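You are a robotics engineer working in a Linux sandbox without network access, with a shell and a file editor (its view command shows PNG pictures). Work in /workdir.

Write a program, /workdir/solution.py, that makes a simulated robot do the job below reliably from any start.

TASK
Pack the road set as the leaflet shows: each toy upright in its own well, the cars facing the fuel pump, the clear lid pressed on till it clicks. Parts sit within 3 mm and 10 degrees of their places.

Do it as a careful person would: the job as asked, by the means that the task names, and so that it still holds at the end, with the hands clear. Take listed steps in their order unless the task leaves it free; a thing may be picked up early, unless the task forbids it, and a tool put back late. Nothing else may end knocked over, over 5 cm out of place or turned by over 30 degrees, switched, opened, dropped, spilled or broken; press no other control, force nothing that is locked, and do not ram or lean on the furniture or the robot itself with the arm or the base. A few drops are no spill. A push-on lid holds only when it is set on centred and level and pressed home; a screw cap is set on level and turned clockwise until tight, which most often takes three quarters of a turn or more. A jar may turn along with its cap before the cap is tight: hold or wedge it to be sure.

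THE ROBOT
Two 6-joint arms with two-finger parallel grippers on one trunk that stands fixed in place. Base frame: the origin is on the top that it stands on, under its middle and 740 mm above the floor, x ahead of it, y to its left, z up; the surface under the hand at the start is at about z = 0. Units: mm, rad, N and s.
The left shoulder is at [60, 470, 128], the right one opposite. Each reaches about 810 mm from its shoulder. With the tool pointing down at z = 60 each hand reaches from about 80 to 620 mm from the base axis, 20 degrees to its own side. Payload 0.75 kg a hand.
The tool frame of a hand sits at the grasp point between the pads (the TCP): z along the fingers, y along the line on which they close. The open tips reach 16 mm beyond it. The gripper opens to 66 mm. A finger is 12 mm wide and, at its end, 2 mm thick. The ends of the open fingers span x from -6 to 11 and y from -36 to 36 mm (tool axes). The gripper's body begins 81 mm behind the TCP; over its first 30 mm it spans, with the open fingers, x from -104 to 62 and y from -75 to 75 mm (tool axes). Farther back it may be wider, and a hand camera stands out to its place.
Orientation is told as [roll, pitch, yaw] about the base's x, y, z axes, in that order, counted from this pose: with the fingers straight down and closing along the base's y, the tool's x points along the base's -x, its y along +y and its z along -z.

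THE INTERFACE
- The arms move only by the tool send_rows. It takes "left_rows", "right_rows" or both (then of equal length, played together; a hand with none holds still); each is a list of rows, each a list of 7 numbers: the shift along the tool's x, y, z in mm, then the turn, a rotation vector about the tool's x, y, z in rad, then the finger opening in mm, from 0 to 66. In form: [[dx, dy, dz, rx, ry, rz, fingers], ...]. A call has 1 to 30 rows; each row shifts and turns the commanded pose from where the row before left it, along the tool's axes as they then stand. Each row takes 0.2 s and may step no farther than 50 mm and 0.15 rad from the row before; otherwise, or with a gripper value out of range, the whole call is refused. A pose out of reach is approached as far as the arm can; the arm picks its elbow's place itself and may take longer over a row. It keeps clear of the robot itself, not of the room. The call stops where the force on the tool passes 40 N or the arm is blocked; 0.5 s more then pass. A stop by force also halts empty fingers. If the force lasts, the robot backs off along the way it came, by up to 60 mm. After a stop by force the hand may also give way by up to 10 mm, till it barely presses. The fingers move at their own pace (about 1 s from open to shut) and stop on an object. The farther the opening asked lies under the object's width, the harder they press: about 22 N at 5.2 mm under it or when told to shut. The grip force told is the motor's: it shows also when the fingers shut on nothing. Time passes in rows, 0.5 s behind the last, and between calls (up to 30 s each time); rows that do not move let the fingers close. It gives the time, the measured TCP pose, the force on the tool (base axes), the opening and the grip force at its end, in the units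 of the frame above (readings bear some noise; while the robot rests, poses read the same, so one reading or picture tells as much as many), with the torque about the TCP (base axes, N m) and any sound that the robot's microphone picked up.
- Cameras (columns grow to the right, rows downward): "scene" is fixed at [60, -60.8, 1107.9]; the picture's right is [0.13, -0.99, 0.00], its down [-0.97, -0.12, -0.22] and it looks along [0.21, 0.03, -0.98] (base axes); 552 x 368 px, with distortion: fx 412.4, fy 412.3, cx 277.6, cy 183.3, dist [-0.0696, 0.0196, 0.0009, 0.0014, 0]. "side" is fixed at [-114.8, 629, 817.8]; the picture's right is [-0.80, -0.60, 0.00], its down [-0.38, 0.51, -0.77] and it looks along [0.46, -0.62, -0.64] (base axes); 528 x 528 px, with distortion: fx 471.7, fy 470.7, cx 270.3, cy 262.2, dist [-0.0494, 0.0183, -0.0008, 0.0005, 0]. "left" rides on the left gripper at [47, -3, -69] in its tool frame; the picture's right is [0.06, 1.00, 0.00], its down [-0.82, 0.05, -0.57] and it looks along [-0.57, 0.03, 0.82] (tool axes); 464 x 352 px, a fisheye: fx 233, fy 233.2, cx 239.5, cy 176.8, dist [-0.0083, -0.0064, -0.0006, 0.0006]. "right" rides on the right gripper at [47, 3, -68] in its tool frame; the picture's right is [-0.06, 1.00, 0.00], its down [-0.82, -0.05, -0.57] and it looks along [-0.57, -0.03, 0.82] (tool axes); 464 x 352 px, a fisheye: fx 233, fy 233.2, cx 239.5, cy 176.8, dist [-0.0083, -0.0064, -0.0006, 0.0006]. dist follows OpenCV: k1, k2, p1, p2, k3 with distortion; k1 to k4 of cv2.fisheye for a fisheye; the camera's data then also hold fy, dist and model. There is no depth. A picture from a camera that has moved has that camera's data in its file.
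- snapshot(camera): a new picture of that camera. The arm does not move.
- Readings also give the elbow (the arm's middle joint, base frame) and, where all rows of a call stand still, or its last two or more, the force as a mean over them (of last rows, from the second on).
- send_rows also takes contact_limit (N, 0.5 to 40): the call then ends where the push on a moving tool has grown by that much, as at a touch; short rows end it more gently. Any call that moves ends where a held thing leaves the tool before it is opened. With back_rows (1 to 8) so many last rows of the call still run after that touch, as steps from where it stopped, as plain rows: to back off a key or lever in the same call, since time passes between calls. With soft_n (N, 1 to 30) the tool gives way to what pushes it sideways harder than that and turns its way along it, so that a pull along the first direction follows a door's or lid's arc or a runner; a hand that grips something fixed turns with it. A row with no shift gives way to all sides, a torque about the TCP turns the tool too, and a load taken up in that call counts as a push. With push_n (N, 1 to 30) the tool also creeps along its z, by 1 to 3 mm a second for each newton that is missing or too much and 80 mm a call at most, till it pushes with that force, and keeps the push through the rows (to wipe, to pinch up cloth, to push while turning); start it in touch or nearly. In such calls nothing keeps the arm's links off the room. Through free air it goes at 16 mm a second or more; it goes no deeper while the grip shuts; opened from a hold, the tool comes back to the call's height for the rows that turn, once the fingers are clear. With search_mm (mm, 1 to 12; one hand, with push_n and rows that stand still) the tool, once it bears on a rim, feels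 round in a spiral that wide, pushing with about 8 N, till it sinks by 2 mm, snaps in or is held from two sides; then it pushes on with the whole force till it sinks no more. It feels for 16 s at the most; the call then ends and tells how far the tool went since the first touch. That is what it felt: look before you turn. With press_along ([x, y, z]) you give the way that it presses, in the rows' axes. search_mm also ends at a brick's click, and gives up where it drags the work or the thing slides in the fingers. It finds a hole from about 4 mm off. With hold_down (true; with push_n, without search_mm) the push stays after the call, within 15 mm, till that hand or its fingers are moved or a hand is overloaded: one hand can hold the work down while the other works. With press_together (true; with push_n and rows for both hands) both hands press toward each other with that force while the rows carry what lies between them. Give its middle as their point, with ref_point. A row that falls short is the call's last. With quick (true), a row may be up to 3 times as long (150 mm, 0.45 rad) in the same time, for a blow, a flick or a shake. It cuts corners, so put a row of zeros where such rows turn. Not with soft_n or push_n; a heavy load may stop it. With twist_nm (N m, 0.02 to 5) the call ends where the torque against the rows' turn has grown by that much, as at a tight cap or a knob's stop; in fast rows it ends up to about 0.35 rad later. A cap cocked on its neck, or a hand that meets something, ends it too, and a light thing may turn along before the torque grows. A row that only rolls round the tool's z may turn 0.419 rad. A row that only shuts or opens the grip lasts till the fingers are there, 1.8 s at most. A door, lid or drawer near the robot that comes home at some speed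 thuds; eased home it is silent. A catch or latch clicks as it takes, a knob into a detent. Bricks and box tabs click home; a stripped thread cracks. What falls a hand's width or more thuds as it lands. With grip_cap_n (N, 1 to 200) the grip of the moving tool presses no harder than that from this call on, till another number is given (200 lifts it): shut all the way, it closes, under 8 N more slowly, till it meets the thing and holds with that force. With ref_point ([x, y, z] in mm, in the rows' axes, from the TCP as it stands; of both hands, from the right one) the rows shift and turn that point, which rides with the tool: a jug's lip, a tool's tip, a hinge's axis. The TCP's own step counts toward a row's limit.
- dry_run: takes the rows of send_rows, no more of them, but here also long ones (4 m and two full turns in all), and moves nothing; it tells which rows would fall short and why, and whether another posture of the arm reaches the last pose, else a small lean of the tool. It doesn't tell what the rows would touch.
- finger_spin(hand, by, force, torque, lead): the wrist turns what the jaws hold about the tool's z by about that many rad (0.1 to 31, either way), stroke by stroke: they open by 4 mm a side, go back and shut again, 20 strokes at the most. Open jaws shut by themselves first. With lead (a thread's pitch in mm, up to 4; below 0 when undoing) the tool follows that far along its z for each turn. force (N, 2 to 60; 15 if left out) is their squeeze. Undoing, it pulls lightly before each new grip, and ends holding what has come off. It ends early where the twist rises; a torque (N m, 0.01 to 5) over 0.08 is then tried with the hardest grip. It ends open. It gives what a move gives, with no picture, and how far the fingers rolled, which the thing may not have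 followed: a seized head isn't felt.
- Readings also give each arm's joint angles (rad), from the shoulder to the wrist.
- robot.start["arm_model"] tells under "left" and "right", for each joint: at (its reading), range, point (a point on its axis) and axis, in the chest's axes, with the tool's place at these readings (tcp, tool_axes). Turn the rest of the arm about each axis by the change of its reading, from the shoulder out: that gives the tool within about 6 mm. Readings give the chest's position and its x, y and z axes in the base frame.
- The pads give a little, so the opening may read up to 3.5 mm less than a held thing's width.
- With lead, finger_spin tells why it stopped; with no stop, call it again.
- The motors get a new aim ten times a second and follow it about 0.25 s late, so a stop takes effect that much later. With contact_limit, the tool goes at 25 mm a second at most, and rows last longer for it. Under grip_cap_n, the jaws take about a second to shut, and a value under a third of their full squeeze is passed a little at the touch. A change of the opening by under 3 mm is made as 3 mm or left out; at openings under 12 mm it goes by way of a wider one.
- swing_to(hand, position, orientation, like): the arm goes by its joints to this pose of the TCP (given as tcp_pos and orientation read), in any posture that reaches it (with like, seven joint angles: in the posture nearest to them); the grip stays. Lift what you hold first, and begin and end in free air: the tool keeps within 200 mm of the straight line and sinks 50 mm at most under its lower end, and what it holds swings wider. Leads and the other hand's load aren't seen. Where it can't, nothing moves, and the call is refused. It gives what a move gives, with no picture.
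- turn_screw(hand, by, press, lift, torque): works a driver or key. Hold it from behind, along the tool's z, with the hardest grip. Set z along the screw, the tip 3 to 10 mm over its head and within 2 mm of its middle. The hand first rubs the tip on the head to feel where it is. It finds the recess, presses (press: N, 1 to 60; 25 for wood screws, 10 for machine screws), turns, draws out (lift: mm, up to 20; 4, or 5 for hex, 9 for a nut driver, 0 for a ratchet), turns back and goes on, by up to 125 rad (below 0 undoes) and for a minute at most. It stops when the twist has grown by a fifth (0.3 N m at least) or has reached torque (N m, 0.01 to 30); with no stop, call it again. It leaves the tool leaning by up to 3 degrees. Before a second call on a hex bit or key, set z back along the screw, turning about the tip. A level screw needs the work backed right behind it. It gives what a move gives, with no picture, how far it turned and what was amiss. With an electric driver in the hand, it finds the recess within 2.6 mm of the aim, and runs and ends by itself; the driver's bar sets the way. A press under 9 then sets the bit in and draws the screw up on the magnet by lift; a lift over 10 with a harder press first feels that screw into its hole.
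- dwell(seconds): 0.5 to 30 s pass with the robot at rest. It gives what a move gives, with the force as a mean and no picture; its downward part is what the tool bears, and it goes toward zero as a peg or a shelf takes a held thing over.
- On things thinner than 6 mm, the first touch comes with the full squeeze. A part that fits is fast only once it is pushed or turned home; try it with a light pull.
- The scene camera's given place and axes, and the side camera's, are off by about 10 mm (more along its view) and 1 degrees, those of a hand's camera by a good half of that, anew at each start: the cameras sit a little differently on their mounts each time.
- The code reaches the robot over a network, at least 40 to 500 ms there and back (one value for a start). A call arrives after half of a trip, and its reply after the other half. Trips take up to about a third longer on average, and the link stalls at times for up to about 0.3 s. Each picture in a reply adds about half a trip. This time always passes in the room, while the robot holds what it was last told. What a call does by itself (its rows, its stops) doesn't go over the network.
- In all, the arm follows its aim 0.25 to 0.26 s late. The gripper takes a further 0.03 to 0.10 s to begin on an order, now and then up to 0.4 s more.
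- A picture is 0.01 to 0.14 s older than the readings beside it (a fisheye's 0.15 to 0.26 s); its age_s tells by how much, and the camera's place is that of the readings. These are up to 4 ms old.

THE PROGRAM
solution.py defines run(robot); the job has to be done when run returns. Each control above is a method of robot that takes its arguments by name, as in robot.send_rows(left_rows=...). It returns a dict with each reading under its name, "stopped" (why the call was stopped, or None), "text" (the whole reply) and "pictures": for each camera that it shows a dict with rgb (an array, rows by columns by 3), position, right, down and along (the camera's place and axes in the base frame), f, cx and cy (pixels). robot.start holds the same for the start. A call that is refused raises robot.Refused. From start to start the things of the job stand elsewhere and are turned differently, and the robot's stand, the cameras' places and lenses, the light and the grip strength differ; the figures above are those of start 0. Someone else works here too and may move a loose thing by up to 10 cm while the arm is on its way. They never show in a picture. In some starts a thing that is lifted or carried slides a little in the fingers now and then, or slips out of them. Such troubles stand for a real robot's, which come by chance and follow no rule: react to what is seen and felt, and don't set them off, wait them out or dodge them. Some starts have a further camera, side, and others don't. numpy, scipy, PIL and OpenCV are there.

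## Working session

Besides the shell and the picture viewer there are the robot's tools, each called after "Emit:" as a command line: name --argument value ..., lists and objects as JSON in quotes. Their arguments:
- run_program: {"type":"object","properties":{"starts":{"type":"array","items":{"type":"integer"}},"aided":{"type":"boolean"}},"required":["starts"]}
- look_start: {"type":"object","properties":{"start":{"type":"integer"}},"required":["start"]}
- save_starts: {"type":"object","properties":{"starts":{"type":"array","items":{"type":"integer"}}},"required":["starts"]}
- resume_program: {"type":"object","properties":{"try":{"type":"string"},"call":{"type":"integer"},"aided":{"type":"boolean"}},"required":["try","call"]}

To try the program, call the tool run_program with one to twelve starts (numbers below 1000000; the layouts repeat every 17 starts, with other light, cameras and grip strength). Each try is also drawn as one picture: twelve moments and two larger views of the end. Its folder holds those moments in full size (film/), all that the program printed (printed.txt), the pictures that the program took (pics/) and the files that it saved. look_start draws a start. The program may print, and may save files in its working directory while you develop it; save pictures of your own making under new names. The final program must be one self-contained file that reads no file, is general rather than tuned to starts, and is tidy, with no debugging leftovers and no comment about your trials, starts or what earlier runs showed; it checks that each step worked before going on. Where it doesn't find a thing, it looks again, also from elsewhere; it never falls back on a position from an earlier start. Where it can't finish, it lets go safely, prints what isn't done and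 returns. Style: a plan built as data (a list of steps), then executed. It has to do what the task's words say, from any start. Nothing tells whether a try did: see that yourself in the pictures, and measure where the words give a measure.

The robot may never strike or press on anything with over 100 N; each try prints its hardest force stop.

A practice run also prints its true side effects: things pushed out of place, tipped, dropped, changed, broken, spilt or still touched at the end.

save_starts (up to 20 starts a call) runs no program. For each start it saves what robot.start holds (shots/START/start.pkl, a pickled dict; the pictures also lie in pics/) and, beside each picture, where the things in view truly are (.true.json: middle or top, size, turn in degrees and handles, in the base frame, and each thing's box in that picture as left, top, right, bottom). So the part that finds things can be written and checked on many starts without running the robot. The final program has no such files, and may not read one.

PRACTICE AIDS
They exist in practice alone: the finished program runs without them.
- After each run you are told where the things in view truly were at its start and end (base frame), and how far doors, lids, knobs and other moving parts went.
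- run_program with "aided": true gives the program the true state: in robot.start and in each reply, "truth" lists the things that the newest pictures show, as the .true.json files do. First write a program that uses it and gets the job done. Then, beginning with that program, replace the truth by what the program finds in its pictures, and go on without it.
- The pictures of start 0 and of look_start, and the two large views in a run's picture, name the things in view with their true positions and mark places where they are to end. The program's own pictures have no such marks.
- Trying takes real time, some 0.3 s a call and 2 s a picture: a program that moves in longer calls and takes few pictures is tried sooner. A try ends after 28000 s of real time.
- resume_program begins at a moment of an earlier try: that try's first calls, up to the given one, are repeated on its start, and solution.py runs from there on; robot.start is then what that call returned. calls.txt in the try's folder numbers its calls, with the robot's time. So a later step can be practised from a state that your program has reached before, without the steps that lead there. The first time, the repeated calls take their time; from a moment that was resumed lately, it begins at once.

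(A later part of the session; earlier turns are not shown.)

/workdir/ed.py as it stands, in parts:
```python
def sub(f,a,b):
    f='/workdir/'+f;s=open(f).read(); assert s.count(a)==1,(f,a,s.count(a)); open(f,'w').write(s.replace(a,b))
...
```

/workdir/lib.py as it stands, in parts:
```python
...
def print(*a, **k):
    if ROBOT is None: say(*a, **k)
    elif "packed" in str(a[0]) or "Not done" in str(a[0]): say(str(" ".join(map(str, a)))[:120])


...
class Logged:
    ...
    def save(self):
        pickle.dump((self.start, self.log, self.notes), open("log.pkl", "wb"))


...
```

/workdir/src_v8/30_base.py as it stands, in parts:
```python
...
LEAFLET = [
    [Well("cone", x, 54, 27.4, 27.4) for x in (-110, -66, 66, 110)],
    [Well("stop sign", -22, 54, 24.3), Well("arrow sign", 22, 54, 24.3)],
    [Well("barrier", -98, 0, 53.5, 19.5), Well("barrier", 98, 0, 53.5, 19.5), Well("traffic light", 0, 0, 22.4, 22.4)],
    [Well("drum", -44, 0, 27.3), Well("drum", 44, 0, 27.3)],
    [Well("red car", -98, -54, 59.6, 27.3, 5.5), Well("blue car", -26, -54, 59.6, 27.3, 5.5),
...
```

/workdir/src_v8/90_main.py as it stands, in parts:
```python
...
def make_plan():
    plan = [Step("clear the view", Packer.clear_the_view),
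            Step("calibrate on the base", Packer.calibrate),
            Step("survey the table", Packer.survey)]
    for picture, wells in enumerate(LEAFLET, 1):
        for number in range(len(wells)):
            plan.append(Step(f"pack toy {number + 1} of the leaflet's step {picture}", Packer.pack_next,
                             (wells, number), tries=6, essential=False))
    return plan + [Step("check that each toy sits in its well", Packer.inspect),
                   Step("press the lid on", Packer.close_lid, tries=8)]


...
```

Emit:
run_program --starts '[457,1703,1737,619,637,655,673,691,709,727,745,763]'

```text
start 457: the program ran to its end; ended at 1012 s after 457 calls; force stops 0; side effects: none; picture: runs/029_start457/film.png
truly, at the start (base frame, mm): road set base middle [386.0, 39.0, 20.0], turned -93.0 degrees; traffic cone middle [454.0, -180.0, 31.0], turned -102.0 degrees; traffic cone middle [375.0, -444.0, 22.0], turned -92.0 degrees; traffic cone middle [456.0, -256.0, 31.0], turned 165.0 degrees; traffic cone middle [402.0, -266.0, 31.0], turned -89.0 degrees; stop sign middle [358.0, -149.0, 37.0], turned 34.0 degrees; arrow sign middle [363.0, -240.0, 37.0], turned -174.0 degrees; road barrier middle [304.0, -200.0, 28.0], turned -96.0 degrees; toy drum middle [476.0, -413.0, 28.0], turned -96.0 degrees; road barrier middle [333.0, -327.0, 28.0], turned 72.0 degrees; toy drum middle [390.0, -317.0, 28.0], turned -98.0 degrees; traffic light middle [493.0, -327.0, 39.0], turned -83.0 degrees; little red car middle [121.0, 33.0, 15.0], turned -92.0 degrees; little blue car middle [50.0, -318.0, 15.0], turned 99.0 degrees; little green car middle [229.0, -10.0, 24.0], turned -162.0 degrees; fuel pump middle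 [143.0, -263.0, 8.0], turned -92.0 degrees
truly, at the end (base frame, mm): road set base middle [386.0, 39.0, 20.0], turned -93.0 degrees; traffic cone middle [443.0, 101.0, 35.0], turned -2.0 degrees; traffic cone middle [446.0, 145.0, 35.0], turned -3.0 degrees; traffic cone middle [435.0, -74.0, 35.0], turned -2.0 degrees; traffic cone middle [437.0, -29.0, 35.0], turned -93.0 degrees; stop sign middle [440.0, 58.0, 41.0], turned 87.0 degrees; arrow sign middle [439.0, 14.0, 41.0], turned 87.0 degrees; road barrier middle [381.0, -60.0, 32.0], turned -93.0 degrees; toy drum middle [384.0, -5.0, 32.0], turned -85.0 degrees; road barrier middle [391.0, 136.0, 32.0], turned 86.0 degrees; toy drum middle [388.0, 83.0, 32.0], turned -109.0 degrees; traffic light middle [385.0, 38.0, 43.0], turned -3.0 degrees; little red car middle [337.0, 140.0, 28.0], turned -93.0 degrees; little blue car middle [333.0, 66.0, 28.0], turned -92.0 degrees; little green car middle [329.0, -4.0, 28.0], turned -93.0 degrees; fuel pump middle [325.0, -68.0, 41.0], turned 87.0 degrees
The set is packed and the lid has clicked home.

start 1703: the program ran to its end; ended at 1267 s after 528 calls; force stops 0; side effects: none; picture: runs/029_start1703/film.png
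truly, at the start (base frame, mm): road set base middle [354.0, 20.0, 20.0], turned -90.0 degrees; traffic cone middle [473.0, -164.0, 31.0], turned -140.0 degrees; traffic cone middle [454.0, -248.0, 31.0], turned -93.0 degrees; traffic cone middle [420.0, -425.0, 31.0], turned 152.0 degrees; traffic cone middle [387.0, -358.0, 31.0], turned 16.0 degrees; stop sign middle [394.0, -166.0, 37.0], turned -57.0 degrees; arrow sign middle [413.0, -286.0, 37.0], turned -12.0 degrees; road barrier middle [459.0, -209.0, 28.0], turned -179.0 degrees; toy drum middle [532.0, -248.0, 13.0], turned -90.0 degrees; road barrier middle [304.0, -295.0, 28.0], turned -84.0 degrees; toy drum middle [494.0, -454.0, 13.0], turned 0.0 degrees; traffic light middle [496.0, -325.0, 39.0], turned 129.0 degrees; little red car middle [209.0, -113.0, 24.0], turned -37.0 degrees; little blue car middle [122.0, -44.0, 15.0], turned -154.0 degrees; little green car middle [205.0, -34.0, 24.0], turned 159.0 degrees; fuel pump middle [127.0, -186.0, 11.0], turned 13.0 degrees
truly, at the end (base frame, mm): road set base middle [354.0, 19.0, 20.0], turned -90.0 degrees; traffic cone middle [407.0, 86.0, 35.0], turned 0.0 degrees; traffic cone middle [408.0, -46.0, 35.0], turned -90.0 degrees; traffic cone middle [408.0, -90.0, 35.0], turned -180.0 degrees; traffic cone middle [408.0, 129.0, 35.0], turned 2.0 degrees; stop sign middle [408.0, 42.0, 41.0], turned -90.0 degrees; arrow sign middle [408.0, -3.0, 41.0], turned 90.0 degrees; road barrier middle [354.0, -78.0, 32.0], turned -90.0 degrees; toy drum middle [353.0, -24.0, 32.0], turned -78.0 degrees; road barrier middle [354.0, 118.0, 32.0], turned 90.0 degrees; toy drum middle [354.0, 63.0, 32.0], turned -124.0 degrees; traffic light middle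 [353.0, 20.0, 43.0], turned -90.0 degrees; little red car middle [300.0, 117.0, 28.0], turned -90.0 degrees; little blue car middle [300.0, 45.0, 28.0], turned -90.0 degrees; little green car middle [300.0, -27.0, 28.0], turned -89.0 degrees; fuel pump middle [299.0, -91.0, 41.0], turned 90.0 degrees
pack toy 1 of the leaflet's step 1: the right arm was stopped: stopped in row 3 (right hand): the held thing left the tool; the commanded pose is now the measured one
press the lid on: the left arm was stopped: stopped in row 4 (left hand): the held thing left the tool; the commanded pose is now the measured one
The set is packed and the lid has clicked home.

start 1737: the program ran to its end; ended at 975 s after 458 calls; force stops 0; side effects: none; picture: runs/029_start1737/film.png
truly, at the start (base frame, mm): road set base middle [354.0, 20.0, 20.0], turned -90.0 degrees; traffic cone middle [473.0, -164.0, 31.0], turned -140.0 degrees; traffic cone middle [454.0, -248.0, 31.0], turned -93.0 degrees; traffic cone middle [420.0, -425.0, 31.0], turned 152.0 degrees; traffic cone middle [387.0, -358.0, 31.0], turned 16.0 degrees; stop sign middle [394.0, -166.0, 37.0], turned -57.0 degrees; arrow sign middle [413.0, -286.0, 37.0], turned -12.0 degrees; road barrier middle [459.0, -209.0, 28.0], turned -179.0 degrees; toy drum middle [532.0, -248.0, 13.0], turned -90.0 degrees; road barrier middle [304.0, -295.0, 28.0], turned -84.0 degrees; toy drum middle [494.0, -454.0, 13.0], turned 0.0 degrees; traffic light middle [496.0, -325.0, 39.0], turned 129.0 degrees; little red car middle [209.0, -113.0, 24.0], turned -37.0 degrees; little blue car middle [122.0, -44.0, 15.0], turned -154.0 degrees; little green car middle [205.0, -34.0, 24.0], turned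 159.0 degrees; fuel pump middle [127.0, -186.0, 11.0], turned 13.0 degrees
truly, at the end (base frame, mm): road set base middle [353.0, 19.0, 20.0], turned -90.0 degrees; traffic cone middle [408.0, -91.0, 35.0], turned -90.0 degrees; traffic cone middle [408.0, -47.0, 35.0], turned -90.0 degrees; traffic cone middle [408.0, 129.0, 35.0], turned 90.0 degrees; traffic cone middle [407.0, 85.0, 35.0], turned 1.0 degrees; stop sign middle [408.0, 41.0, 41.0], turned 90.0 degrees; arrow sign middle [408.0, -3.0, 41.0], turned 90.0 degrees; road barrier middle [354.0, -79.0, 32.0], turned -90.0 degrees; toy drum middle [352.0, -24.0, 32.0], turned -74.0 degrees; road barrier middle [353.0, 117.0, 32.0], turned 90.0 degrees; toy drum middle [353.0, 62.0, 32.0], turned -124.0 degrees; traffic light middle [352.0, 19.0, 43.0], turned -90.0 degrees; little red car middle [299.0, 116.0, 28.0], turned -90.0 degrees; little blue car middle [298.0, 45.0, 28.0], turned -90.0 degrees; little green car middle [299.0, -28.0, 28.0], turned -90.0 degrees; fuel pump middle [299.0, -92.0, 41.0], turned 90.0 degrees
The set is packed and the lid has clicked home.

start 619: the program ran to its end; ended at 829 s after 457 calls; force stops 0; side effects: none; picture: runs/029_start619/film.png
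truly, at the start (base frame, mm): road set base middle [354.0, 20.0, 20.0], turned -90.0 degrees; traffic cone middle [478.0, -119.0, 31.0], turned -157.0 degrees; traffic cone middle [430.0, -273.0, 31.0], turned 107.0 degrees; traffic cone middle [366.0, -418.0, 31.0], turned -126.0 degrees; traffic cone middle [465.0, -474.0, 9.0], turned 14.0 degrees; stop sign middle [429.0, -182.0, 37.0], turned -131.0 degrees; arrow sign middle [497.0, -299.0, 37.0], turned 80.0 degrees; road barrier middle [318.0, -160.0, 28.0], turned -147.0 degrees; toy drum middle [328.0, -247.0, 28.0], turned 16.0 degrees; road barrier middle [318.0, -340.0, 28.0], turned -73.0 degrees; toy drum middle [421.0, -367.0, 28.0], turned 7.0 degrees; traffic light middle [497.0, -395.0, 39.0], turned -79.0 degrees; little red car middle [223.0, -356.0, 24.0], turned -3.0 degrees; little blue car middle [246.0, -229.0, 24.0], turned -141.0 degrees; little green car middle [219.0, 161.0, 24.0], turned 128.0 degrees; fuel pump middle [88.0, -212.0, 28.0], turned -136.0 degrees
truly, at the end (base frame, mm): road set base middle [353.0, 19.0, 20.0], turned -90.0 degrees; traffic cone middle [407.0, 130.0, 35.0], turned -90.0 degrees; traffic cone middle [407.0, 86.0, 35.0], turned -90.0 degrees; traffic cone middle [408.0, -46.0, 35.0], turned 91.0 degrees; traffic cone middle [408.0, -91.0, 35.0], turned 0.0 degrees; stop sign middle [407.0, 41.0, 41.0], turned 90.0 degrees; arrow sign middle [408.0, -2.0, 41.0], turned 90.0 degrees; road barrier middle [353.0, -79.0, 32.0], turned -90.0 degrees; toy drum middle [353.0, -26.0, 32.0], turned 61.0 degrees; road barrier middle [354.0, 118.0, 32.0], turned 90.0 degrees; toy drum middle [353.0, 64.0, 32.0], turned -31.0 degrees; traffic light middle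 [354.0, 20.0, 43.0], turned -90.0 degrees; little red car middle [299.0, 116.0, 28.0], turned -90.0 degrees; little blue car middle [299.0, 44.0, 28.0], turned -90.0 degrees; little green car middle [299.0, -27.0, 28.0], turned -90.0 degrees; fuel pump middle [300.0, -91.0, 41.0], turned -91.0 degrees
pack toy 4 of the leaflet's step 1: the right arm was stopped: stopped in row 28 (right hand): the held thing left the tool; the commanded pose is now the measured one
The set is packed and the lid has clicked home.

start 637: the program ran to its end; ended at 930 s after 472 calls; force stops 0; side effects: none; picture: runs/029_start637/film.png
truly, at the start (base frame, mm): road set base middle [406.0, 43.0, 20.0], turned 92.0 degrees; traffic cone middle [497.0, -217.0, 31.0], turned -22.0 degrees; traffic cone middle [454.0, -248.0, 31.0], turned -93.0 degrees; traffic cone middle [429.0, -316.0, 31.0], turned -55.0 degrees; traffic cone middle [474.0, -399.0, 31.0], turned 61.0 degrees; stop sign middle [480.0, -143.0, 37.0], turned -50.0 degrees; arrow sign middle [430.0, -364.0, 37.0], turned -5.0 degrees; road barrier middle [321.0, -149.0, 28.0], turned -50.0 degrees; toy drum middle [335.0, -298.0, 28.0], turned 125.0 degrees; road barrier middle [341.0, -358.0, 28.0], turned 90.0 degrees; toy drum middle [371.0, -428.0, 28.0], turned -167.0 degrees; traffic light middle [298.0, -406.0, 39.0], turned -165.0 degrees; little red car middle [219.0, -331.0, 24.0], turned 79.0 degrees; little blue car middle [144.0, 71.0, 15.0], turned 40.0 degrees; little green car middle [143.0, -161.0, 13.0], turned 97.0 degrees; fuel pump middle [123.0, -317.0, 28.0], turned -22.0 degrees
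truly, at the end (base frame, mm): road set base middle [405.0, 42.0, 20.0], turned 92.0 degrees; traffic cone middle [348.0, 107.0, 35.0], turned 92.0 degrees; traffic cone middle [355.0, -25.0, 35.0], turned -178.0 degrees; traffic cone middle [348.0, 151.0, 35.0], turned 92.0 degrees; traffic cone middle [356.0, -69.0, 35.0], turned 1.0 degrees; stop sign middle [352.0, 17.0, 41.0], turned 92.0 degrees; arrow sign middle [350.0, 62.0, 41.0], turned 92.0 degrees; road barrier middle [402.0, 139.0, 32.0], turned 92.0 degrees; toy drum middle [403.0, 85.0, 32.0], turned 85.0 degrees; road barrier middle [409.0, -56.0, 32.0], turned -88.0 degrees; toy drum middle [407.0, -1.0, 32.0], turned 39.0 degrees; traffic light middle [405.0, 42.0, 43.0], turned 93.0 degrees; little red car middle [464.0, -53.0, 28.0], turned 92.0 degrees; little blue car middle [461.0, 18.0, 28.0], turned 92.0 degrees; little green car middle [457.0, 91.0, 28.0], turned 92.0 degrees; fuel pump middle [456.0, 154.0, 41.0], turned -88.0 degrees
pack toy 2 of the leaflet's step 3: the traffic light is not where it was
The set is packed and the lid has clicked home.

start 655: the program ran to its end; ended at 1037 s after 450 calls; force stops 0; side effects: none; picture: runs/029_start655/film.png
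truly, at the start (base frame, mm): road set base middle [354.0, -30.0, 20.0], turned -90.0 degrees; traffic cone middle [494.0, -192.0, 31.0], turned 20.0 degrees; traffic cone middle [476.0, -349.0, 31.0], turned 126.0 degrees; traffic cone middle [425.0, -366.0, 31.0], turned 165.0 degrees; traffic cone middle [458.0, -475.0, 31.0], turned -47.0 degrees; stop sign middle [494.0, -143.0, 37.0], turned -1.0 degrees; arrow sign middle [328.0, -288.0, 37.0], turned -70.0 degrees; road barrier middle [395.0, -232.0, 28.0], turned -11.0 degrees; toy drum middle [384.0, -303.0, 28.0], turned 136.0 degrees; road barrier middle [310.0, -387.0, 28.0], turned 93.0 degrees; toy drum middle [393.0, -478.0, 28.0], turned -144.0 degrees; traffic light middle [342.0, -441.0, 39.0], turned 161.0 degrees; little red car middle [184.0, -115.0, 24.0], turned 159.0 degrees; little blue car middle [113.0, -20.0, 15.0], turned 126.0 degrees; little green car middle [144.0, -220.0, 13.0], turned -104.0 degrees; fuel pump middle [237.0, -386.0, 37.0], turned 89.0 degrees
truly, at the end (base frame, mm): road set base middle [354.0, -31.0, 20.0], turned -90.0 degrees; traffic cone middle [408.0, -141.0, 35.0], turned -180.0 degrees; traffic cone middle [408.0, 80.0, 35.0], turned -90.0 degrees; traffic cone middle [407.0, 34.0, 35.0], turned -90.0 degrees; traffic cone middle [408.0, -98.0, 35.0], turned 180.0 degrees; stop sign middle [407.0, -10.0, 41.0], turned 90.0 degrees; arrow sign middle [407.0, -53.0, 41.0], turned 90.0 degrees; road barrier middle [354.0, -129.0, 32.0], turned 90.0 degrees; toy drum middle [353.0, -76.0, 32.0], turned -171.0 degrees; road barrier middle [354.0, 68.0, 32.0], turned -90.0 degrees; toy drum middle [354.0, 13.0, 32.0], turned 123.0 degrees; traffic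 light middle [353.0, -31.0, 43.0], turned 0.0 degrees; little red car middle [299.0, 66.0, 28.0], turned -90.0 degrees; little blue car middle [299.0, -6.0, 28.0], turned -90.0 degrees; little green car middle [299.0, -78.0, 28.0], turned -90.0 degrees; fuel pump middle [300.0, -141.0, 41.0], turned 90.0 degrees
The set is packed and the lid has clicked home.

start 673: the program ran to its end; ended at 766 s after 429 calls; force stops 0; side effects: none; picture: runs/029_start673/film.png
truly, at the start (base frame, mm): road set base middle [385.0, 29.0, 20.0], turned -103.0 degrees; traffic cone middle [353.0, -176.0, 31.0], turned 113.0 degrees; traffic cone middle [497.0, -408.0, 31.0], turned 2.0 degrees; traffic cone middle [478.0, -313.0, 31.0], turned -124.0 degrees; traffic cone middle [430.0, -329.0, 31.0], turned -32.0 degrees; stop sign middle [396.0, -204.0, 37.0], turned 0.0 degrees; arrow sign middle [305.0, -320.0, 37.0], turned -158.0 degrees; road barrier middle [304.0, -200.0, 28.0], turned -96.0 degrees; toy drum middle [398.0, -468.0, 13.0], turned -4.0 degrees; road barrier middle [424.0, -259.0, 28.0], turned -114.0 degrees; toy drum middle [344.0, -389.0, 28.0], turned -164.0 degrees; traffic light middle [470.0, -256.0, 39.0], turned 45.0 degrees; little red car middle [209.0, -95.0, 24.0], turned -148.0 degrees; little blue car middle [197.0, 115.0, 24.0], turned 61.0 degrees; little green car middle [81.0, -138.0, 15.0], turned -1.0 degrees; fuel pump middle [269.0, -403.0, 37.0], turned -99.0 degrees
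truly, at the end (base frame, mm): road set base middle [384.0, 29.0, 20.0], turned -103.0 degrees; traffic cone middle [462.0, 122.0, 35.0], turned 167.0 degrees; traffic cone middle [453.0, 80.0, 35.0], turned -13.0 degrees; traffic cone middle [412.0, -90.0, 35.0], turned 77.0 degrees; traffic cone middle [422.0, -47.0, 35.0], turned -13.0 degrees; stop sign middle [442.0, 38.0, 41.0], turned 77.0 degrees; arrow sign middle [433.0, -5.0, 41.0], turned -103.0 degrees; road barrier middle [407.0, 125.0, 32.0], turned 76.0 degrees; toy drum middle [375.0, -13.0, 32.0], turned -115.0 degrees; road barrier middle [362.0, -67.0, 32.0], turned -104.0 degrees; toy drum middle [395.0, 71.0, 32.0], turned 171.0 degrees; traffic light middle [385.0, 29.0, 43.0], turned 167.0 degrees; little red car middle [355.0, 136.0, 28.0], turned -104.0 degrees; little blue car middle [338.0, 67.0, 28.0], turned -104.0 degrees; little green car middle [321.0, -4.0, 28.0], turned -103.0 degrees; fuel pump middle [307.0, -65.0, 41.0], turned -103.0 degrees
The set is packed and the lid has clicked home.

start 691: the program ran to its end; ended at 932 s after 479 calls; force stops 0; side effects: none; picture: runs/029_start691/film.png
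truly, at the start (base frame, mm): road set base middle [354.0, 20.0, 20.0], turned -90.0 degrees; traffic cone middle [489.0, -148.0, 31.0], turned -118.0 degrees; traffic cone middle [445.0, -390.0, 31.0], turned -86.0 degrees; traffic cone middle [436.0, -272.0, 31.0], turned 83.0 degrees; traffic cone middle [428.0, -474.0, 9.0], turned 0.0 degrees; stop sign middle [400.0, -185.0, 37.0], turned 158.0 degrees; arrow sign middle [357.0, -335.0, 37.0], turned 175.0 degrees; road barrier middle [312.0, -174.0, 28.0], turned 54.0 degrees; toy drum middle [376.0, -425.0, 28.0], turned 89.0 degrees; road barrier middle [313.0, -279.0, 28.0], turned 40.0 degrees; toy drum middle [296.0, -344.0, 28.0], turned -125.0 degrees; traffic light middle [429.0, -347.0, 39.0], turned 138.0 degrees; little red car middle [186.0, -367.0, 24.0], turned 17.0 degrees; little blue car middle [268.0, -412.0, 24.0], turned 102.0 degrees; little green car middle [218.0, -19.0, 24.0], turned -31.0 degrees; fuel pump middle [27.0, -119.0, 28.0], turned -138.0 degrees
truly, at the end (base frame, mm): road set base middle [354.0, 20.0, 20.0], turned -90.0 degrees; traffic cone middle [408.0, -46.0, 35.0], turned 0.0 degrees; traffic cone middle [409.0, 86.0, 35.0], turned -90.0 degrees; traffic cone middle [408.0, 130.0, 35.0], turned -179.0 degrees; traffic cone middle [408.0, -90.0, 35.0], turned -90.0 degrees; stop sign middle [408.0, 42.0, 41.0], turned -90.0 degrees; arrow sign middle [407.0, -3.0, 41.0], turned 90.0 degrees; road barrier middle [353.0, -79.0, 32.0], turned 90.0 degrees; toy drum middle [354.0, 64.0, 32.0], turned 75.0 degrees; road barrier middle [355.0, 118.0, 32.0], turned -90.0 degrees; toy drum middle [353.0, -25.0, 32.0], turned 119.0 degrees; traffic light middle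 [354.0, 20.0, 43.0], turned 90.0 degrees; little red car middle [299.0, 117.0, 28.0], turned -90.0 degrees; little blue car middle [299.0, 46.0, 28.0], turned -90.0 degrees; little green car middle [299.0, -27.0, 28.0], turned -90.0 degrees; fuel pump middle [299.0, -91.0, 41.0], turned 90.0 degrees
pack toy 1 of the leaflet's step 5: the right arm was stopped: stopped in row 10 (right hand): the held thing left the tool; the commanded pose is now the measured one
The set is packed and the lid has clicked home.

start 709: the program ran to its end; ended at 917 s after 482 calls; force stops 0; side effects: none; picture: runs/029_start709/film.png
truly, at the start (base frame, mm): road set base middle [341.0, 16.0, 20.0], turned -90.0 degrees; traffic cone middle [471.0, -73.0, 31.0], turned -169.0 degrees; traffic cone middle [454.0, -322.0, 31.0], turned 151.0 degrees; traffic cone middle [511.0, -262.0, 22.0], turned -176.0 degrees; traffic cone middle [425.0, -370.0, 31.0], turned -48.0 degrees; stop sign middle [391.0, -168.0, 37.0], turned 165.0 degrees; arrow sign middle [458.0, -425.0, 37.0], turned 21.0 degrees; road barrier middle [300.0, -211.0, 28.0], turned -48.0 degrees; toy drum middle [406.0, -318.0, 28.0], turned -72.0 degrees; road barrier middle [350.0, -312.0, 28.0], turned -38.0 degrees; toy drum middle [330.0, -464.0, 13.0], turned -179.0 degrees; traffic light middle [305.0, -365.0, 39.0], turned 129.0 degrees; little red car middle [210.0, -377.0, 24.0], turned 55.0 degrees; little blue car middle [184.0, -97.0, 24.0], turned 101.0 degrees; little green car middle [131.0, -267.0, 15.0], turned 24.0 degrees; fuel pump middle [295.0, -481.0, 8.0], turned 39.0 degrees
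truly, at the end (base frame, mm): road set base middle [341.0, 16.0, 20.0], turned -90.0 degrees; traffic cone middle [396.0, 125.0, 35.0], turned -91.0 degrees; traffic cone middle [394.0, -50.0, 35.0], turned 90.0 degrees; traffic cone middle [395.0, -94.0, 35.0], turned 90.0 degrees; traffic cone middle [395.0, 81.0, 35.0], turned 90.0 degrees; stop sign middle [395.0, 38.0, 41.0], turned -91.0 degrees; arrow sign middle [395.0, -6.0, 41.0], turned 89.0 degrees; road barrier middle [342.0, 113.0, 32.0], turned 89.0 degrees; toy drum middle [342.0, 60.0, 32.0], turned -116.0 degrees; road barrier middle [340.0, -82.0, 32.0], turned 90.0 degrees; toy drum middle [340.0, -28.0, 32.0], turned -34.0 degrees; traffic light middle [341.0, 16.0, 43.0], turned 90.0 degrees; little red car middle [287.0, 115.0, 28.0], turned -91.0 degrees; little blue car middle [288.0, 43.0, 28.0], turned -91.0 degrees; little green car middle [287.0, -30.0, 28.0], turned -91.0 degrees; fuel pump middle [285.0, -95.0, 41.0], turned 89.0 degrees
pack toy 3 of the leaflet's step 1: the cone is not where it was
The set is packed and the lid has clicked home.

start 727: the program ran to its end; ended at 897 s after 484 calls; force stops 0; side effects: none; picture: runs/029_start727/film.png
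truly, at the start (base frame, mm): road set base middle [358.0, 87.0, 20.0], turned -9.0 degrees; traffic cone middle [474.0, -65.0, 31.0], turned 117.0 degrees; traffic cone middle [352.0, -219.0, 31.0], turned -89.0 degrees; traffic cone middle [473.0, -215.0, 31.0], turned 19.0 degrees; traffic cone middle [420.0, -259.0, 31.0], turned 126.0 degrees; stop sign middle [476.0, -140.0, 37.0], turned 85.0 degrees; arrow sign middle [513.0, -384.0, 28.0], turned 56.0 degrees; road barrier middle [301.0, -120.0, 28.0], turned -12.0 degrees; toy drum middle [356.0, -281.0, 28.0], turned -177.0 degrees; road barrier middle [312.0, -297.0, 28.0], turned -105.0 degrees; toy drum middle [412.0, -185.0, 28.0], turned -15.0 degrees; traffic light middle [496.0, -273.0, 39.0], turned -112.0 degrees; little red car middle [184.0, -251.0, 24.0], turned 83.0 degrees; little blue car middle [90.0, -109.0, 15.0], turned 118.0 degrees; little green car middle [142.0, 0.0, 15.0], turned 31.0 degrees; fuel pump middle [186.0, -148.0, 37.0], turned 155.0 degrees
truly, at the end (base frame, mm): road set base middle [358.0, 87.0, 20.0], turned -9.0 degrees; traffic cone middle [475.0, 123.0, 35.0], turned 172.0 degrees; traffic cone middle [301.0, 150.0, 35.0], turned -99.0 degrees; traffic cone middle [257.0, 157.0, 35.0], turned 171.0 degrees; traffic cone middle [431.0, 131.0, 35.0], turned 80.0 degrees; stop sign middle [343.0, 144.0, 41.0], turned 171.0 degrees; arrow sign middle [387.0, 137.0, 41.0], turned 172.0 degrees; road barrier middle [454.0, 72.0, 32.0], turned -9.0 degrees; toy drum middle [401.0, 81.0, 32.0], turned 137.0 degrees; road barrier middle [261.0, 100.0, 32.0], turned -9.0 degrees; toy drum middle [315.0, 93.0, 32.0], turned 36.0 degrees; traffic light middle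 [357.0, 87.0, 43.0], turned -9.0 degrees; little red car middle [252.0, 47.0, 28.0], turned -9.0 degrees; little blue car middle [325.0, 36.0, 28.0], turned -9.0 degrees; little green car middle [396.0, 25.0, 28.0], turned -9.0 degrees; fuel pump middle [459.0, 17.0, 41.0], turned -9.0 degrees
The set is packed and the lid has clicked home.

start 745: the program ran to its end; ended at 920 s after 433 calls; force stops 0; side effects: none; picture: runs/029_start745/film.png
truly, at the start (base frame, mm): road set base middle [354.0, 20.0, 20.0], turned -90.0 degrees; traffic cone middle [477.0, 59.0, 31.0], turned -24.0 degrees; traffic cone middle [434.0, -262.0, 31.0], turned -144.0 degrees; traffic cone middle [397.0, -338.0, 31.0], turned -97.0 degrees; traffic cone middle [473.0, -425.0, 31.0], turned 120.0 degrees; stop sign middle [492.0, -2.0, 37.0], turned -176.0 degrees; arrow sign middle [467.0, -376.0, 37.0], turned 138.0 degrees; road barrier middle [311.0, -232.0, 28.0], turned -158.0 degrees; toy drum middle [495.0, -248.0, 28.0], turned 157.0 degrees; road barrier middle [316.0, -427.0, 28.0], turned -175.0 degrees; toy drum middle [369.0, -243.0, 28.0], turned 120.0 degrees; traffic light middle [295.0, -354.0, 39.0], turned -54.0 degrees; little red car middle [239.0, -256.0, 24.0], turned -81.0 degrees; little blue car middle [72.0, -315.0, 15.0], turned 113.0 degrees; little green car middle [184.0, 53.0, 24.0], turned -111.0 degrees; fuel pump middle [142.0, -204.0, 8.0], turned -33.0 degrees
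truly, at the end (base frame, mm): road set base middle [353.0, 19.0, 20.0], turned -90.0 degrees; traffic cone middle [408.0, 130.0, 35.0], turned -1.0 degrees; traffic cone middle [408.0, -90.0, 35.0], turned -90.0 degrees; traffic cone middle [408.0, -46.0, 35.0], turned -180.0 degrees; traffic cone middle [407.0, 85.0, 35.0], turned 91.0 degrees; stop sign middle [408.0, 41.0, 41.0], turned -90.0 degrees; arrow sign middle [408.0, -3.0, 41.0], turned -90.0 degrees; road barrier middle [354.0, -78.0, 32.0], turned -90.0 degrees; toy drum middle [353.0, -24.0, 32.0], turned 76.0 degrees; road barrier middle [354.0, 118.0, 32.0], turned 90.0 degrees; toy drum middle [353.0, 63.0, 32.0], turned -94.0 degrees; traffic light middle [354.0, 20.0, 43.0], turned -180.0 degrees; little red car middle [299.0, 117.0, 28.0], turned -90.0 degrees; little blue car middle [299.0, 45.0, 28.0], turned -91.0 degrees; little green car middle [300.0, -27.0, 28.0], turned -89.0 degrees; fuel pump middle [300.0, -92.0, 41.0], turned 90.0 degrees
The set is packed and the lid has clicked home.

start 763: the program ran to its end; ended at 960 s after 472 calls; force stops 0; side effects: none; picture: runs/029_start763/film.png
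truly, at the start (base frame, mm): road set base middle [386.0, 39.0, 20.0], turned -93.0 degrees; traffic cone middle [454.0, -180.0, 31.0], turned -102.0 degrees; traffic cone middle [375.0, -443.0, 22.0], turned -92.0 degrees; traffic cone middle [456.0, -256.0, 31.0], turned 165.0 degrees; traffic cone middle [402.0, -266.0, 31.0], turned -89.0 degrees; stop sign middle [358.0, -149.0, 37.0], turned 34.0 degrees; arrow sign middle [363.0, -240.0, 37.0], turned -174.0 degrees; road barrier middle [304.0, -200.0, 28.0], turned -96.0 degrees; toy drum middle [476.0, -413.0, 28.0], turned -96.0 degrees; road barrier middle [333.0, -327.0, 28.0], turned 72.0 degrees; toy drum middle [390.0, -317.0, 28.0], turned -98.0 degrees; traffic light middle [493.0, -327.0, 39.0], turned -83.0 degrees; little red car middle [121.0, 33.0, 15.0], turned -92.0 degrees; little blue car middle [50.0, -318.0, 15.0], turned 99.0 degrees; little green car middle [229.0, -10.0, 24.0], turned -162.0 degrees; fuel pump middle [144.0, -263.0, 8.0], turned -92.0 degrees
truly, at the end (base frame, mm): road set base middle [386.0, 39.0, 20.0], turned -93.0 degrees; traffic cone middle [443.0, 103.0, 35.0], turned -1.0 degrees; traffic cone middle [446.0, 145.0, 35.0], turned -3.0 degrees; traffic cone middle [435.0, -73.0, 35.0], turned -3.0 degrees; traffic cone middle [436.0, -30.0, 35.0], turned -93.0 degrees; stop sign middle [441.0, 58.0, 41.0], turned 87.0 degrees; arrow sign middle [439.0, 13.0, 41.0], turned 86.0 degrees; road barrier middle [382.0, -59.0, 32.0], turned -93.0 degrees; toy drum middle [384.0, -6.0, 32.0], turned -77.0 degrees; road barrier middle [391.0, 136.0, 32.0], turned 86.0 degrees; toy drum middle [389.0, 82.0, 32.0], turned -114.0 degrees; traffic light middle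 [386.0, 38.0, 43.0], turned -3.0 degrees; little red car middle [336.0, 140.0, 28.0], turned -93.0 degrees; little blue car middle [334.0, 67.0, 28.0], turned -93.0 degrees; little green car middle [329.0, -4.0, 28.0], turned -93.0 degrees; fuel pump middle [325.0, -68.0, 41.0], turned 87.0 degrees
The set is packed and the lid has clicked home.
```

```bash
cd /workdir && cat > ends.py <<'EOF'
import sys,glob
from PIL import Image,ImageDraw
runs=sorted(glob.glob('runs/'+sys.argv[1]),key=lambda r:int(r.split('start')[1]))
W,H=400,267
out=Image.new('RGB',(W*4,H*((len(runs)+3)//4)))
for i,r in enumerate(runs):
    im=Image.open(r+'/film.png').convert('RGB').crop((20,600,620,1000)).resize((W,H),Image.LANCZOS) if len(sys.argv)>2 else None
    if im is None:
        im=Image.open(sorted(glob.glob(r+'/film/*.png'))[-1]).convert('RGB');w,h=im.size
        im=im.crop((int(w*.2),int(h*.08),int(w*.7),int(h*.58))).resize((W,H),Image.LANCZOS)
    ImageDraw.Draw(im).text((4,4),r[5:],fill='yellow');out.paste(im,(i%4*W,i//4*H))
out.save('v/ends.png')
EOF
python ends.py '029*'
```

```text
(no output)
```

View /workdir/v/ends.png

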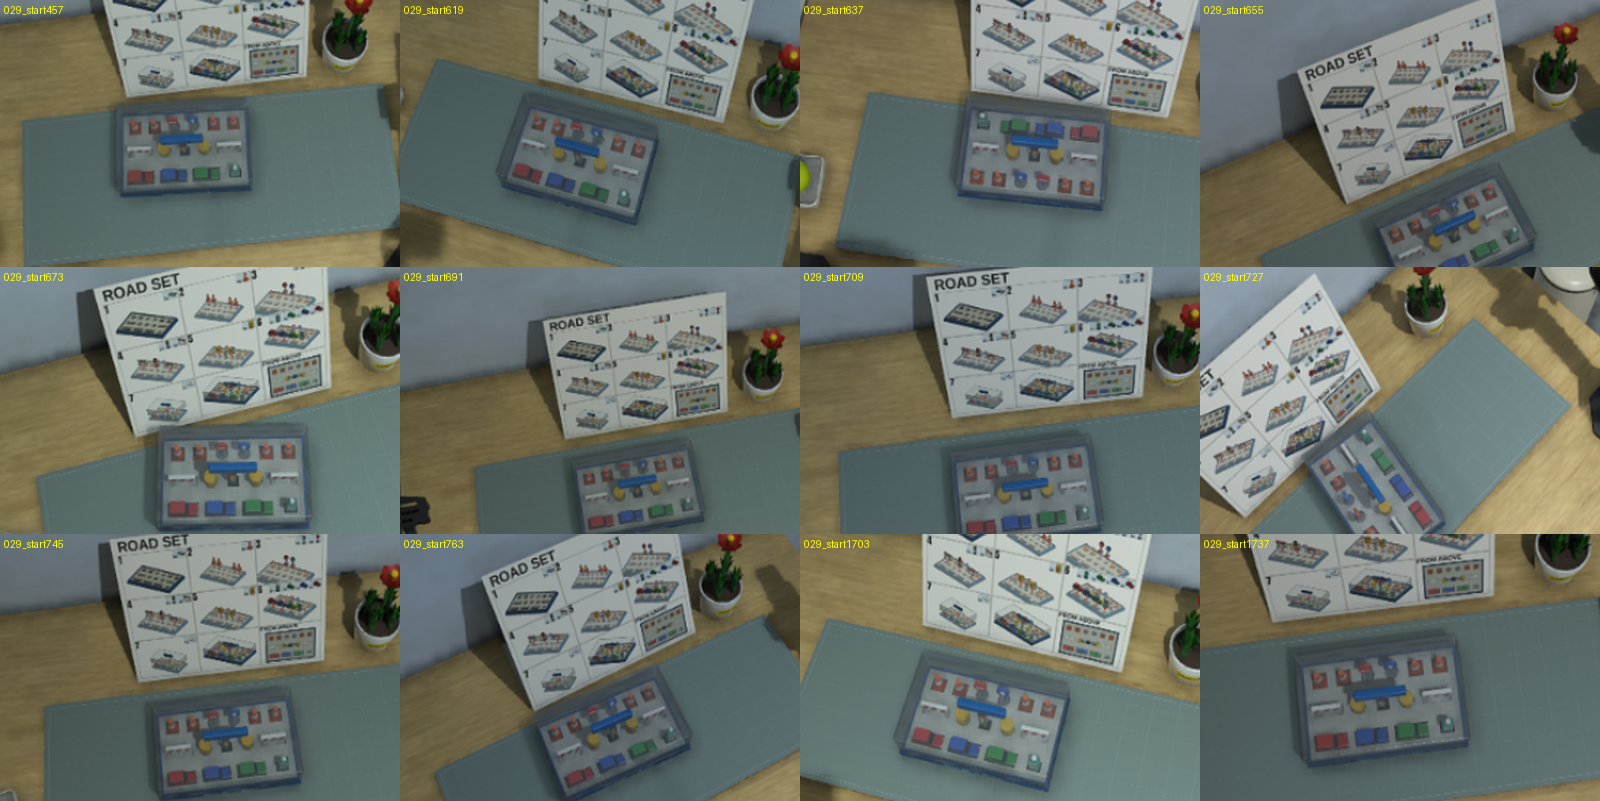

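```bash
cd /workdir && sed -n 1,60p solution.py && grep -n "LEAFLET\b" -B3 -A10 src/30_base.py | sed -n 1,50p && sed -n 110,255p src/60_planner.py
```

```text
"""Packs the road set: each toy into its well, in the leaflet's order, and then the lid.

The hands and their cameras are calibrated on the base's pattern of wells. The toys are found by fitting
coloured models to the hands' pictures. Each is pinched, regripped on the table where it lies badly or needs
the other arm, tipped into its well under the hand's camera, and checked. The lid is pressed till it clicks.
After any trouble the hands are emptied, the place is looked over, and the step is tried again.

The plan and its execution are at the end of the file.
"""
import itertools
from contextlib import suppress
from dataclasses import dataclass
from functools import cache, cached_property

import cv2
import numpy as np
from scipy.cluster.vq import kmeans2
from scipy.optimize import least_squares
from scipy.spatial import ConvexHull
from scipy.spatial.distance import cdist
from scipy.spatial.transform import Rotation

# ---------------------------------------------------------------- geometry (mm, rad)

X, Y, Z = np.eye(3)
DEG = np.pi / 180


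def unit(v):
    return v / (np.linalg.norm(v, axis=-1, keepdims=True) + 1e-12)


def frame(turn=(0, 0, 0), at=(0, 0, 0)):
    """A 4x4 pose from a rotation (vector or matrix) and a place."""
    turn = np.asarray(turn, float)
    pose = np.eye(4)
    pose[:3, :3] = turn if turn.ndim == 2 else cv2.Rodrigues(turn)[0]
    pose[:3, 3] = at
    return pose


def shift(*at):
    return frame(at=np.ravel(at))


def twist(v):
    return frame(v[3:6], v[:3])


def inv(pose):
    return frame(pose[:3, :3].T, -pose[:3, :3].T @ pose[:3, 3])


def apply(pose, points):
    """Points moved by one pose, or by each of a stack of poses."""
    if pose.ndim == 2:
        return points @ pose[:3, :3].T + pose[:3, 3]
    return points @ pose[:, :3, :3].transpose(0, 2, 1) + pose[:, None, :3, 3]


40-
41-
42-# The leaflet's steps, in their order.
43:LEAFLET = [
44-    [Well("cone", x, 54, 27.4, 27.4) for x in (-110, -66, 66, 110)],
45-    [Well("stop sign", -22, 54, 24.3), Well("arrow sign", 22, 54, 24.3)],
46-    [Well("barrier", -98, 0, 53.5, 19.5), Well("barrier", 98, 0, 53.5, 19.5), Well("traffic light", 0, 0, 22.4, 22.4)],
47-    [Well("drum", -44, 0, 27.3), Well("drum", 44, 0, 27.3)],
48-    [Well("red car", -98, -54, 59.6, 27.3, 5.5), Well("blue car", -26, -54, 59.6, 27.3, 5.5),
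49-     Well("green car", 46, -54, 59.6, 27.3, 5.5), Well("fuel pump", 110, -54, 25.5, 19.4)],
50-]
51:WELLS = [well for step in LEAFLET for well in step]
52-WELL_PLACES = np.array([(well.x, well.y) for well in WELLS])
53-WELL_SIZES = np.array([(well.length, well.width or well.length) for well in WELLS])
54-RIM_POINTS, RIM_OUT = (np.vstack(part) for part in zip(*(well.outline() for well in WELLS)))
55-BORDER_POINTS, BORDER_OUT = (part[::2] for part in Well("", 0, 0, 274.2, 164.2).outline())
56-FEWEST_POINTS = 30
57-
58-
59-def fit_base(picture, pose, reaches, mask=None, prior=None):
60-    """Refine the base's pose in the camera's frame on the wells' rims and on the border of its white top.
61-
    width: float
    source: np.ndarray
    target: np.ndarray
    well: Well
    cost: float
    gap: float = PICK_GAP


def plan_transfer(world, arms, toy, well, rests):
    """The first transfer of the cheapest way into the well; on the way the toy may be set down in the given rests."""
    grasps, widths, demerits = grasps_of(toy.shape)
    groups = [(toy.pose[None], PICK_GAP, 0), ((world.base.pose @ well.seat)[None], RELEASE_GAP, 0)]
    groups += [(staging_poses(world, toy, rest), PICK_GAP, 2 * (number > 0)) for number, rest in enumerate(rests)]
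    groups = [group for group in groups if len(group[0])]
    stances = [[stance_costs(world, arm, toy, poses, gap) for poses, gap, _ in groups] for arm in arms]
    costs, poses = (np.array([np.concatenate([stance[i] for stance in row]) for row in stances]) for i in (0, 1))
    costs[:, 1] *= 2
    extra = np.concatenate([[demerit] * len(group) for group, _, demerit in groups])
    to_go = np.full(len(extra), np.inf)
    to_go[1] = 0
    for _ in range(4):
        onward = (costs + (to_go + extra)[:, None])[:, 1:]
        totals = TRANSFER_COST + demerits + costs + onward.min(1, keepdims=True)
        to_go = totals.min((0, 2))
        to_go[1] = 0
    arm, grasp = np.unravel_index(totals[:, 0].argmin(), totals[:, 0].shape)
    target = 1 + onward[arm, :, grasp].argmin()
    return Transfer(toy, arms[arm], grasps[grasp], widths[grasp], poses[arm, 0, grasp], poses[arm, target, grasp],
                    well if target == 1 else None, to_go[0])


def best_transfer(world, arms, toys, well):
    """The best next transfer among toys of one kind; it tries set-downs only where the direct way is awkward."""
    rests = toys[0].shape.rests
    for allowed, good_enough in (([], 8), (rests[:1], 16), (rests, np.inf)):
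        best = min((plan_transfer(world, arms, toy, well, allowed) for toy in toys), key=lambda transfer: transfer.cost)
        if best.cost < good_enough:
            return best
    return None


def best_rescue(world, arms, toy):
    """The easiest pinch of any kind that lifts a toy out of a tight place, if there is one."""
    grasps, widths, demerits = grasps_of(toy.shape, True)
    for gap in (PICK_GAP, 7):
        costs = np.array([stance_costs(world, arm, toy, toy.pose[None], gap, True)[0][0] for arm in arms]) + demerits
        arm, grasp = np.unravel_index(costs.argmin(), costs.shape)
        if np.isfinite(costs.min()):
            return Transfer(toy, arms[arm], grasps[grasp], widths[grasp], toy.pose, None, None, costs.min(), gap)
    return None


def best_set_down(world, arm):
    """The best pose in which to leave the held toy with its present grip: upright, lying, as held, or where it was."""
    toy, found = arm.held, [(100, arm.taken_from)]
    as_held = toy.shape.standing(arm.pose @ arm.grip)
    for (rest, demerit), drop in itertools.product(zip([as_held, *toy.shape.rests], [20, 0, 5, 5, 5]), (0, 2, 5)):
        poses = staging_poses(world, toy, rest).reshape(-1, 1, 4, 4) @ toy.shape.alike
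        poses = shift(Z * drop) @ poses.reshape(-1, 4, 4)
        tools = poses @ inv(arm.grip)
        costs = hand_costs(world, arm, tools, arm.width, PICK_GAP, toy)
        found += zip(costs + demerit + 2 * drop + 9 * tools[:, 2, 1] ** 2, poses)
    return min(found, key=lambda entry: entry[0])[1]


# A toy enters its well tipped toward one corner, slides into that corner and is stood up there.
# Each row: mm toward the corner, mm across, the corner's depth under the rim, the share of the tilt.
ENTRY = np.array([(-3, 0, -12, 1), (-3, 0, -1, 1), (-3, 1.2, 1.5, 1), (-2.5, -1.5, 3, 1), (-1, 1.5, 3.5, 1),
                  (0.5, -1.2, 4, 1), (2, 0, 4, 1), (2, 0, 4.5, 0.5), (2, 0, 5, 0), (1.2, 1.2, 6, 0),
                  (0.8, -1.2, 7.5, 0), (0, 0, 8.5, 0)])
ENTRY_RISE = 5.8


def tip_in(well, lead, tilt, rows, sunk=0.0):
    """The toy's poses in the base's frame for rows of ENTRY; lead points to the corner or side that goes in first."""
    half = np.array([well.length, well.width or well.length, 1]) / 2
    turn = np.cross(Z, lead * (ENTRY_RISE + 1.2 * (np.linalg.norm(lead) < 1.1)) / (2 * half)) * tilt
    return np.array([shift(well.x, well.y, 0) @ shift(lead * along + np.cross(Z, unit(lead)) * across)
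                     @ turned(shift(-Z * min(depth + sunk, WELL_DEPTH - 1)), turn * share, lead * half)
                     for along, across, depth, share in rows])


def entry_paths(well, tilt):
    """The ways into a well, one for each corner or side. A car's wheels go in sideways, then its ends lengthwise."""
    for angle in np.arange(45, 405, 90 if well.width else 45) * DEG:
        way = np.array([np.cos(angle), np.sin(angle), 0])
        lead = np.sign(way) if well.width else way
        if well.overhang:
            wheels = shift(-3 * lead * X) @ tip_in(well, lead * Y, tilt, ENTRY[:9])
            yield np.vstack([wheels, tip_in(well, lead * X, 0.7, ENTRY[3:] * [1, 0.5, 1, 1], well.overhang)])
        else:
            yield tip_in(well, lead, tilt, ENTRY)


def best_entries(world, arm, well, turn):
    """The ways into the well that the arm and the neighbours allow.

    Roomy ones that do not swing the toy in the fingers come first."""
    toy, found = arm.held, []
    hand = hand_points(arm.width)
    load = np.vstack([hand, apply(arm.grip, toy.shape.cover)])
    for tilt in (1, 0.6, 0):
        for path in entry_paths(well, tilt):
            tools = world.base.pose @ path @ turn @ inv(arm.grip)
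            q = arm.inverse(np.vstack([[shift(Z * height) @ tools[0] for height in (30, 15)], tools]))
            room = arm.room(q).min()
            beside = min(clearance(arm, q, load, world.obstacles(toy), 10).min(),
                         clearance(arm, q, hand, world.floors, 10).min() + 2)
            if room > -0.02 and beside > 1:
                swing = unit(difference(tools[-1], tools[0])[3:])[1] ** 2
                cost = (4 / beside) ** 2 + (0.08 / (room + 0.06)) ** 2 + 4 * (1 - tilt) + 2 * swing
                found.append((cost, path @ turn))
    return [path for _, path in sorted(found, key=lambda entry: entry[0])]


# The height of the lid's lower edge: over the table while it is carried, and over the base's top once it rests there.
LID_CARRY, LID_REST = 86.0, -3.0
# The lid circles a little on its way down, to find the lead-in of the base's wall (mm from its rest).
LID_ENTRY = np.array([(0, 0, 7), (1.8, 0, 6), (0, 1.8, 5.5), (-1.8, 0, 5), (0, -1.8, 4.5), (0, 0, 3), (0, 0, -2)])


def lid_path(source, target):
    """The lid's poses on its way up, over the toys' heads and down."""
    up, down = (shift(Z * max(LID_CARRY - apply(end, LID_BULK.corners)[:, 2].min(), 0)) @ end
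                for end in (source, target))
    return np.array([source, *(between(up, down, part) for part in np.linspace(0, 1, 9)), target])


def best_lid_transfer(world, arms, target):
    """The easiest way to take the lid by its handle and bring it to a pose, either way round."""
    found = []
    for arm, pitch, first, second in itertools.product(arms, np.arange(-40, 41, 10) * DEG, (0, np.pi), (0, np.pi)):
        grasp = frame(Y * pitch, Z * (LID_HEIGHT + 6 + 3 * abs(pitch))) @ TOOL_DOWN @ shift(-CONTACT)
        path = lid_path(world.lid.pose @ frame(Z * first), target @ frame(Z * second))
        q = arm.inverse(path @ grasp)
        room = arm.room(q).min()
        if room > 0.03 and abs(np.diff(q, axis=0)).max() < 0.8:
            beside = clearance(arm, q, hand_points(HANDLE_WIDTH + PICK_GAP), world.obstacles(world.lid)).min()
            cost = (pitch / 0.5) ** 2 + (0.15 / room) ** 2 + np.linalg.norm(difference(path[0], path[-1])[3:]) / 2
            if beside > 3:
                found.append(Transfer(world.lid, arm, grasp, HANDLE_WIDTH, path[0], path[-1], None, cost))
    if not found:
        raise Trouble("there is no way to bring the lid to the base")
    return min(found, key=lambda transfer: transfer.cost)
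```

```bash
cd /workdir && export OMP_NUM_THREADS=1 && python - <<'EOF'
from ed import *
sub('src/30_base.py',"# The leaflet's steps, in their order.","# The wells that the leaflet's steps 2 to 6 fill, in their order.")
sub('src/90_main.py',"enumerate(LEAFLET, 1)","enumerate(LEAFLET, 2)")
EOF
./final.sh && python lint.py solution.py 120 && python -c "import solution" && diff final_029.py solution.py; rm -rf src_v9 && cp -r src src_v9 && cp solution.py final_030.py
python -c "
import numpy as np
r=np.random.default_rng(5)
for b in range(3):
    print([int(r.integers(200,58000))*17+(12*b+k)%17 for k in range(12)])"
```

```text
undefined []
never given __init__ spacing
never given __init__ mark
2303 lines; long: 0 []
574c574
< # The leaflet's steps, in their order.
---
> # The wells that the leaflet's steps 2 to 6 fill, in their order.
2269c2269
<     for picture, wells in enumerate(LEAFLET, 1):
---
>     for picture, wells in enumerate(LEAFLET, 2):
[662507, 794394, 25655, 797269, 464087, 509750, 622665, 284230, 965880, 56398, 276481, 380097]
[564650, 404766, 132189, 47887, 4402, 51306, 149618, 985186, 191049, 644406, 740593, 233824]
[280728, 430771, 262064, 960629, 178035, 885457, 787215, 832946, 117128, 388976, 620500, 487833]
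```

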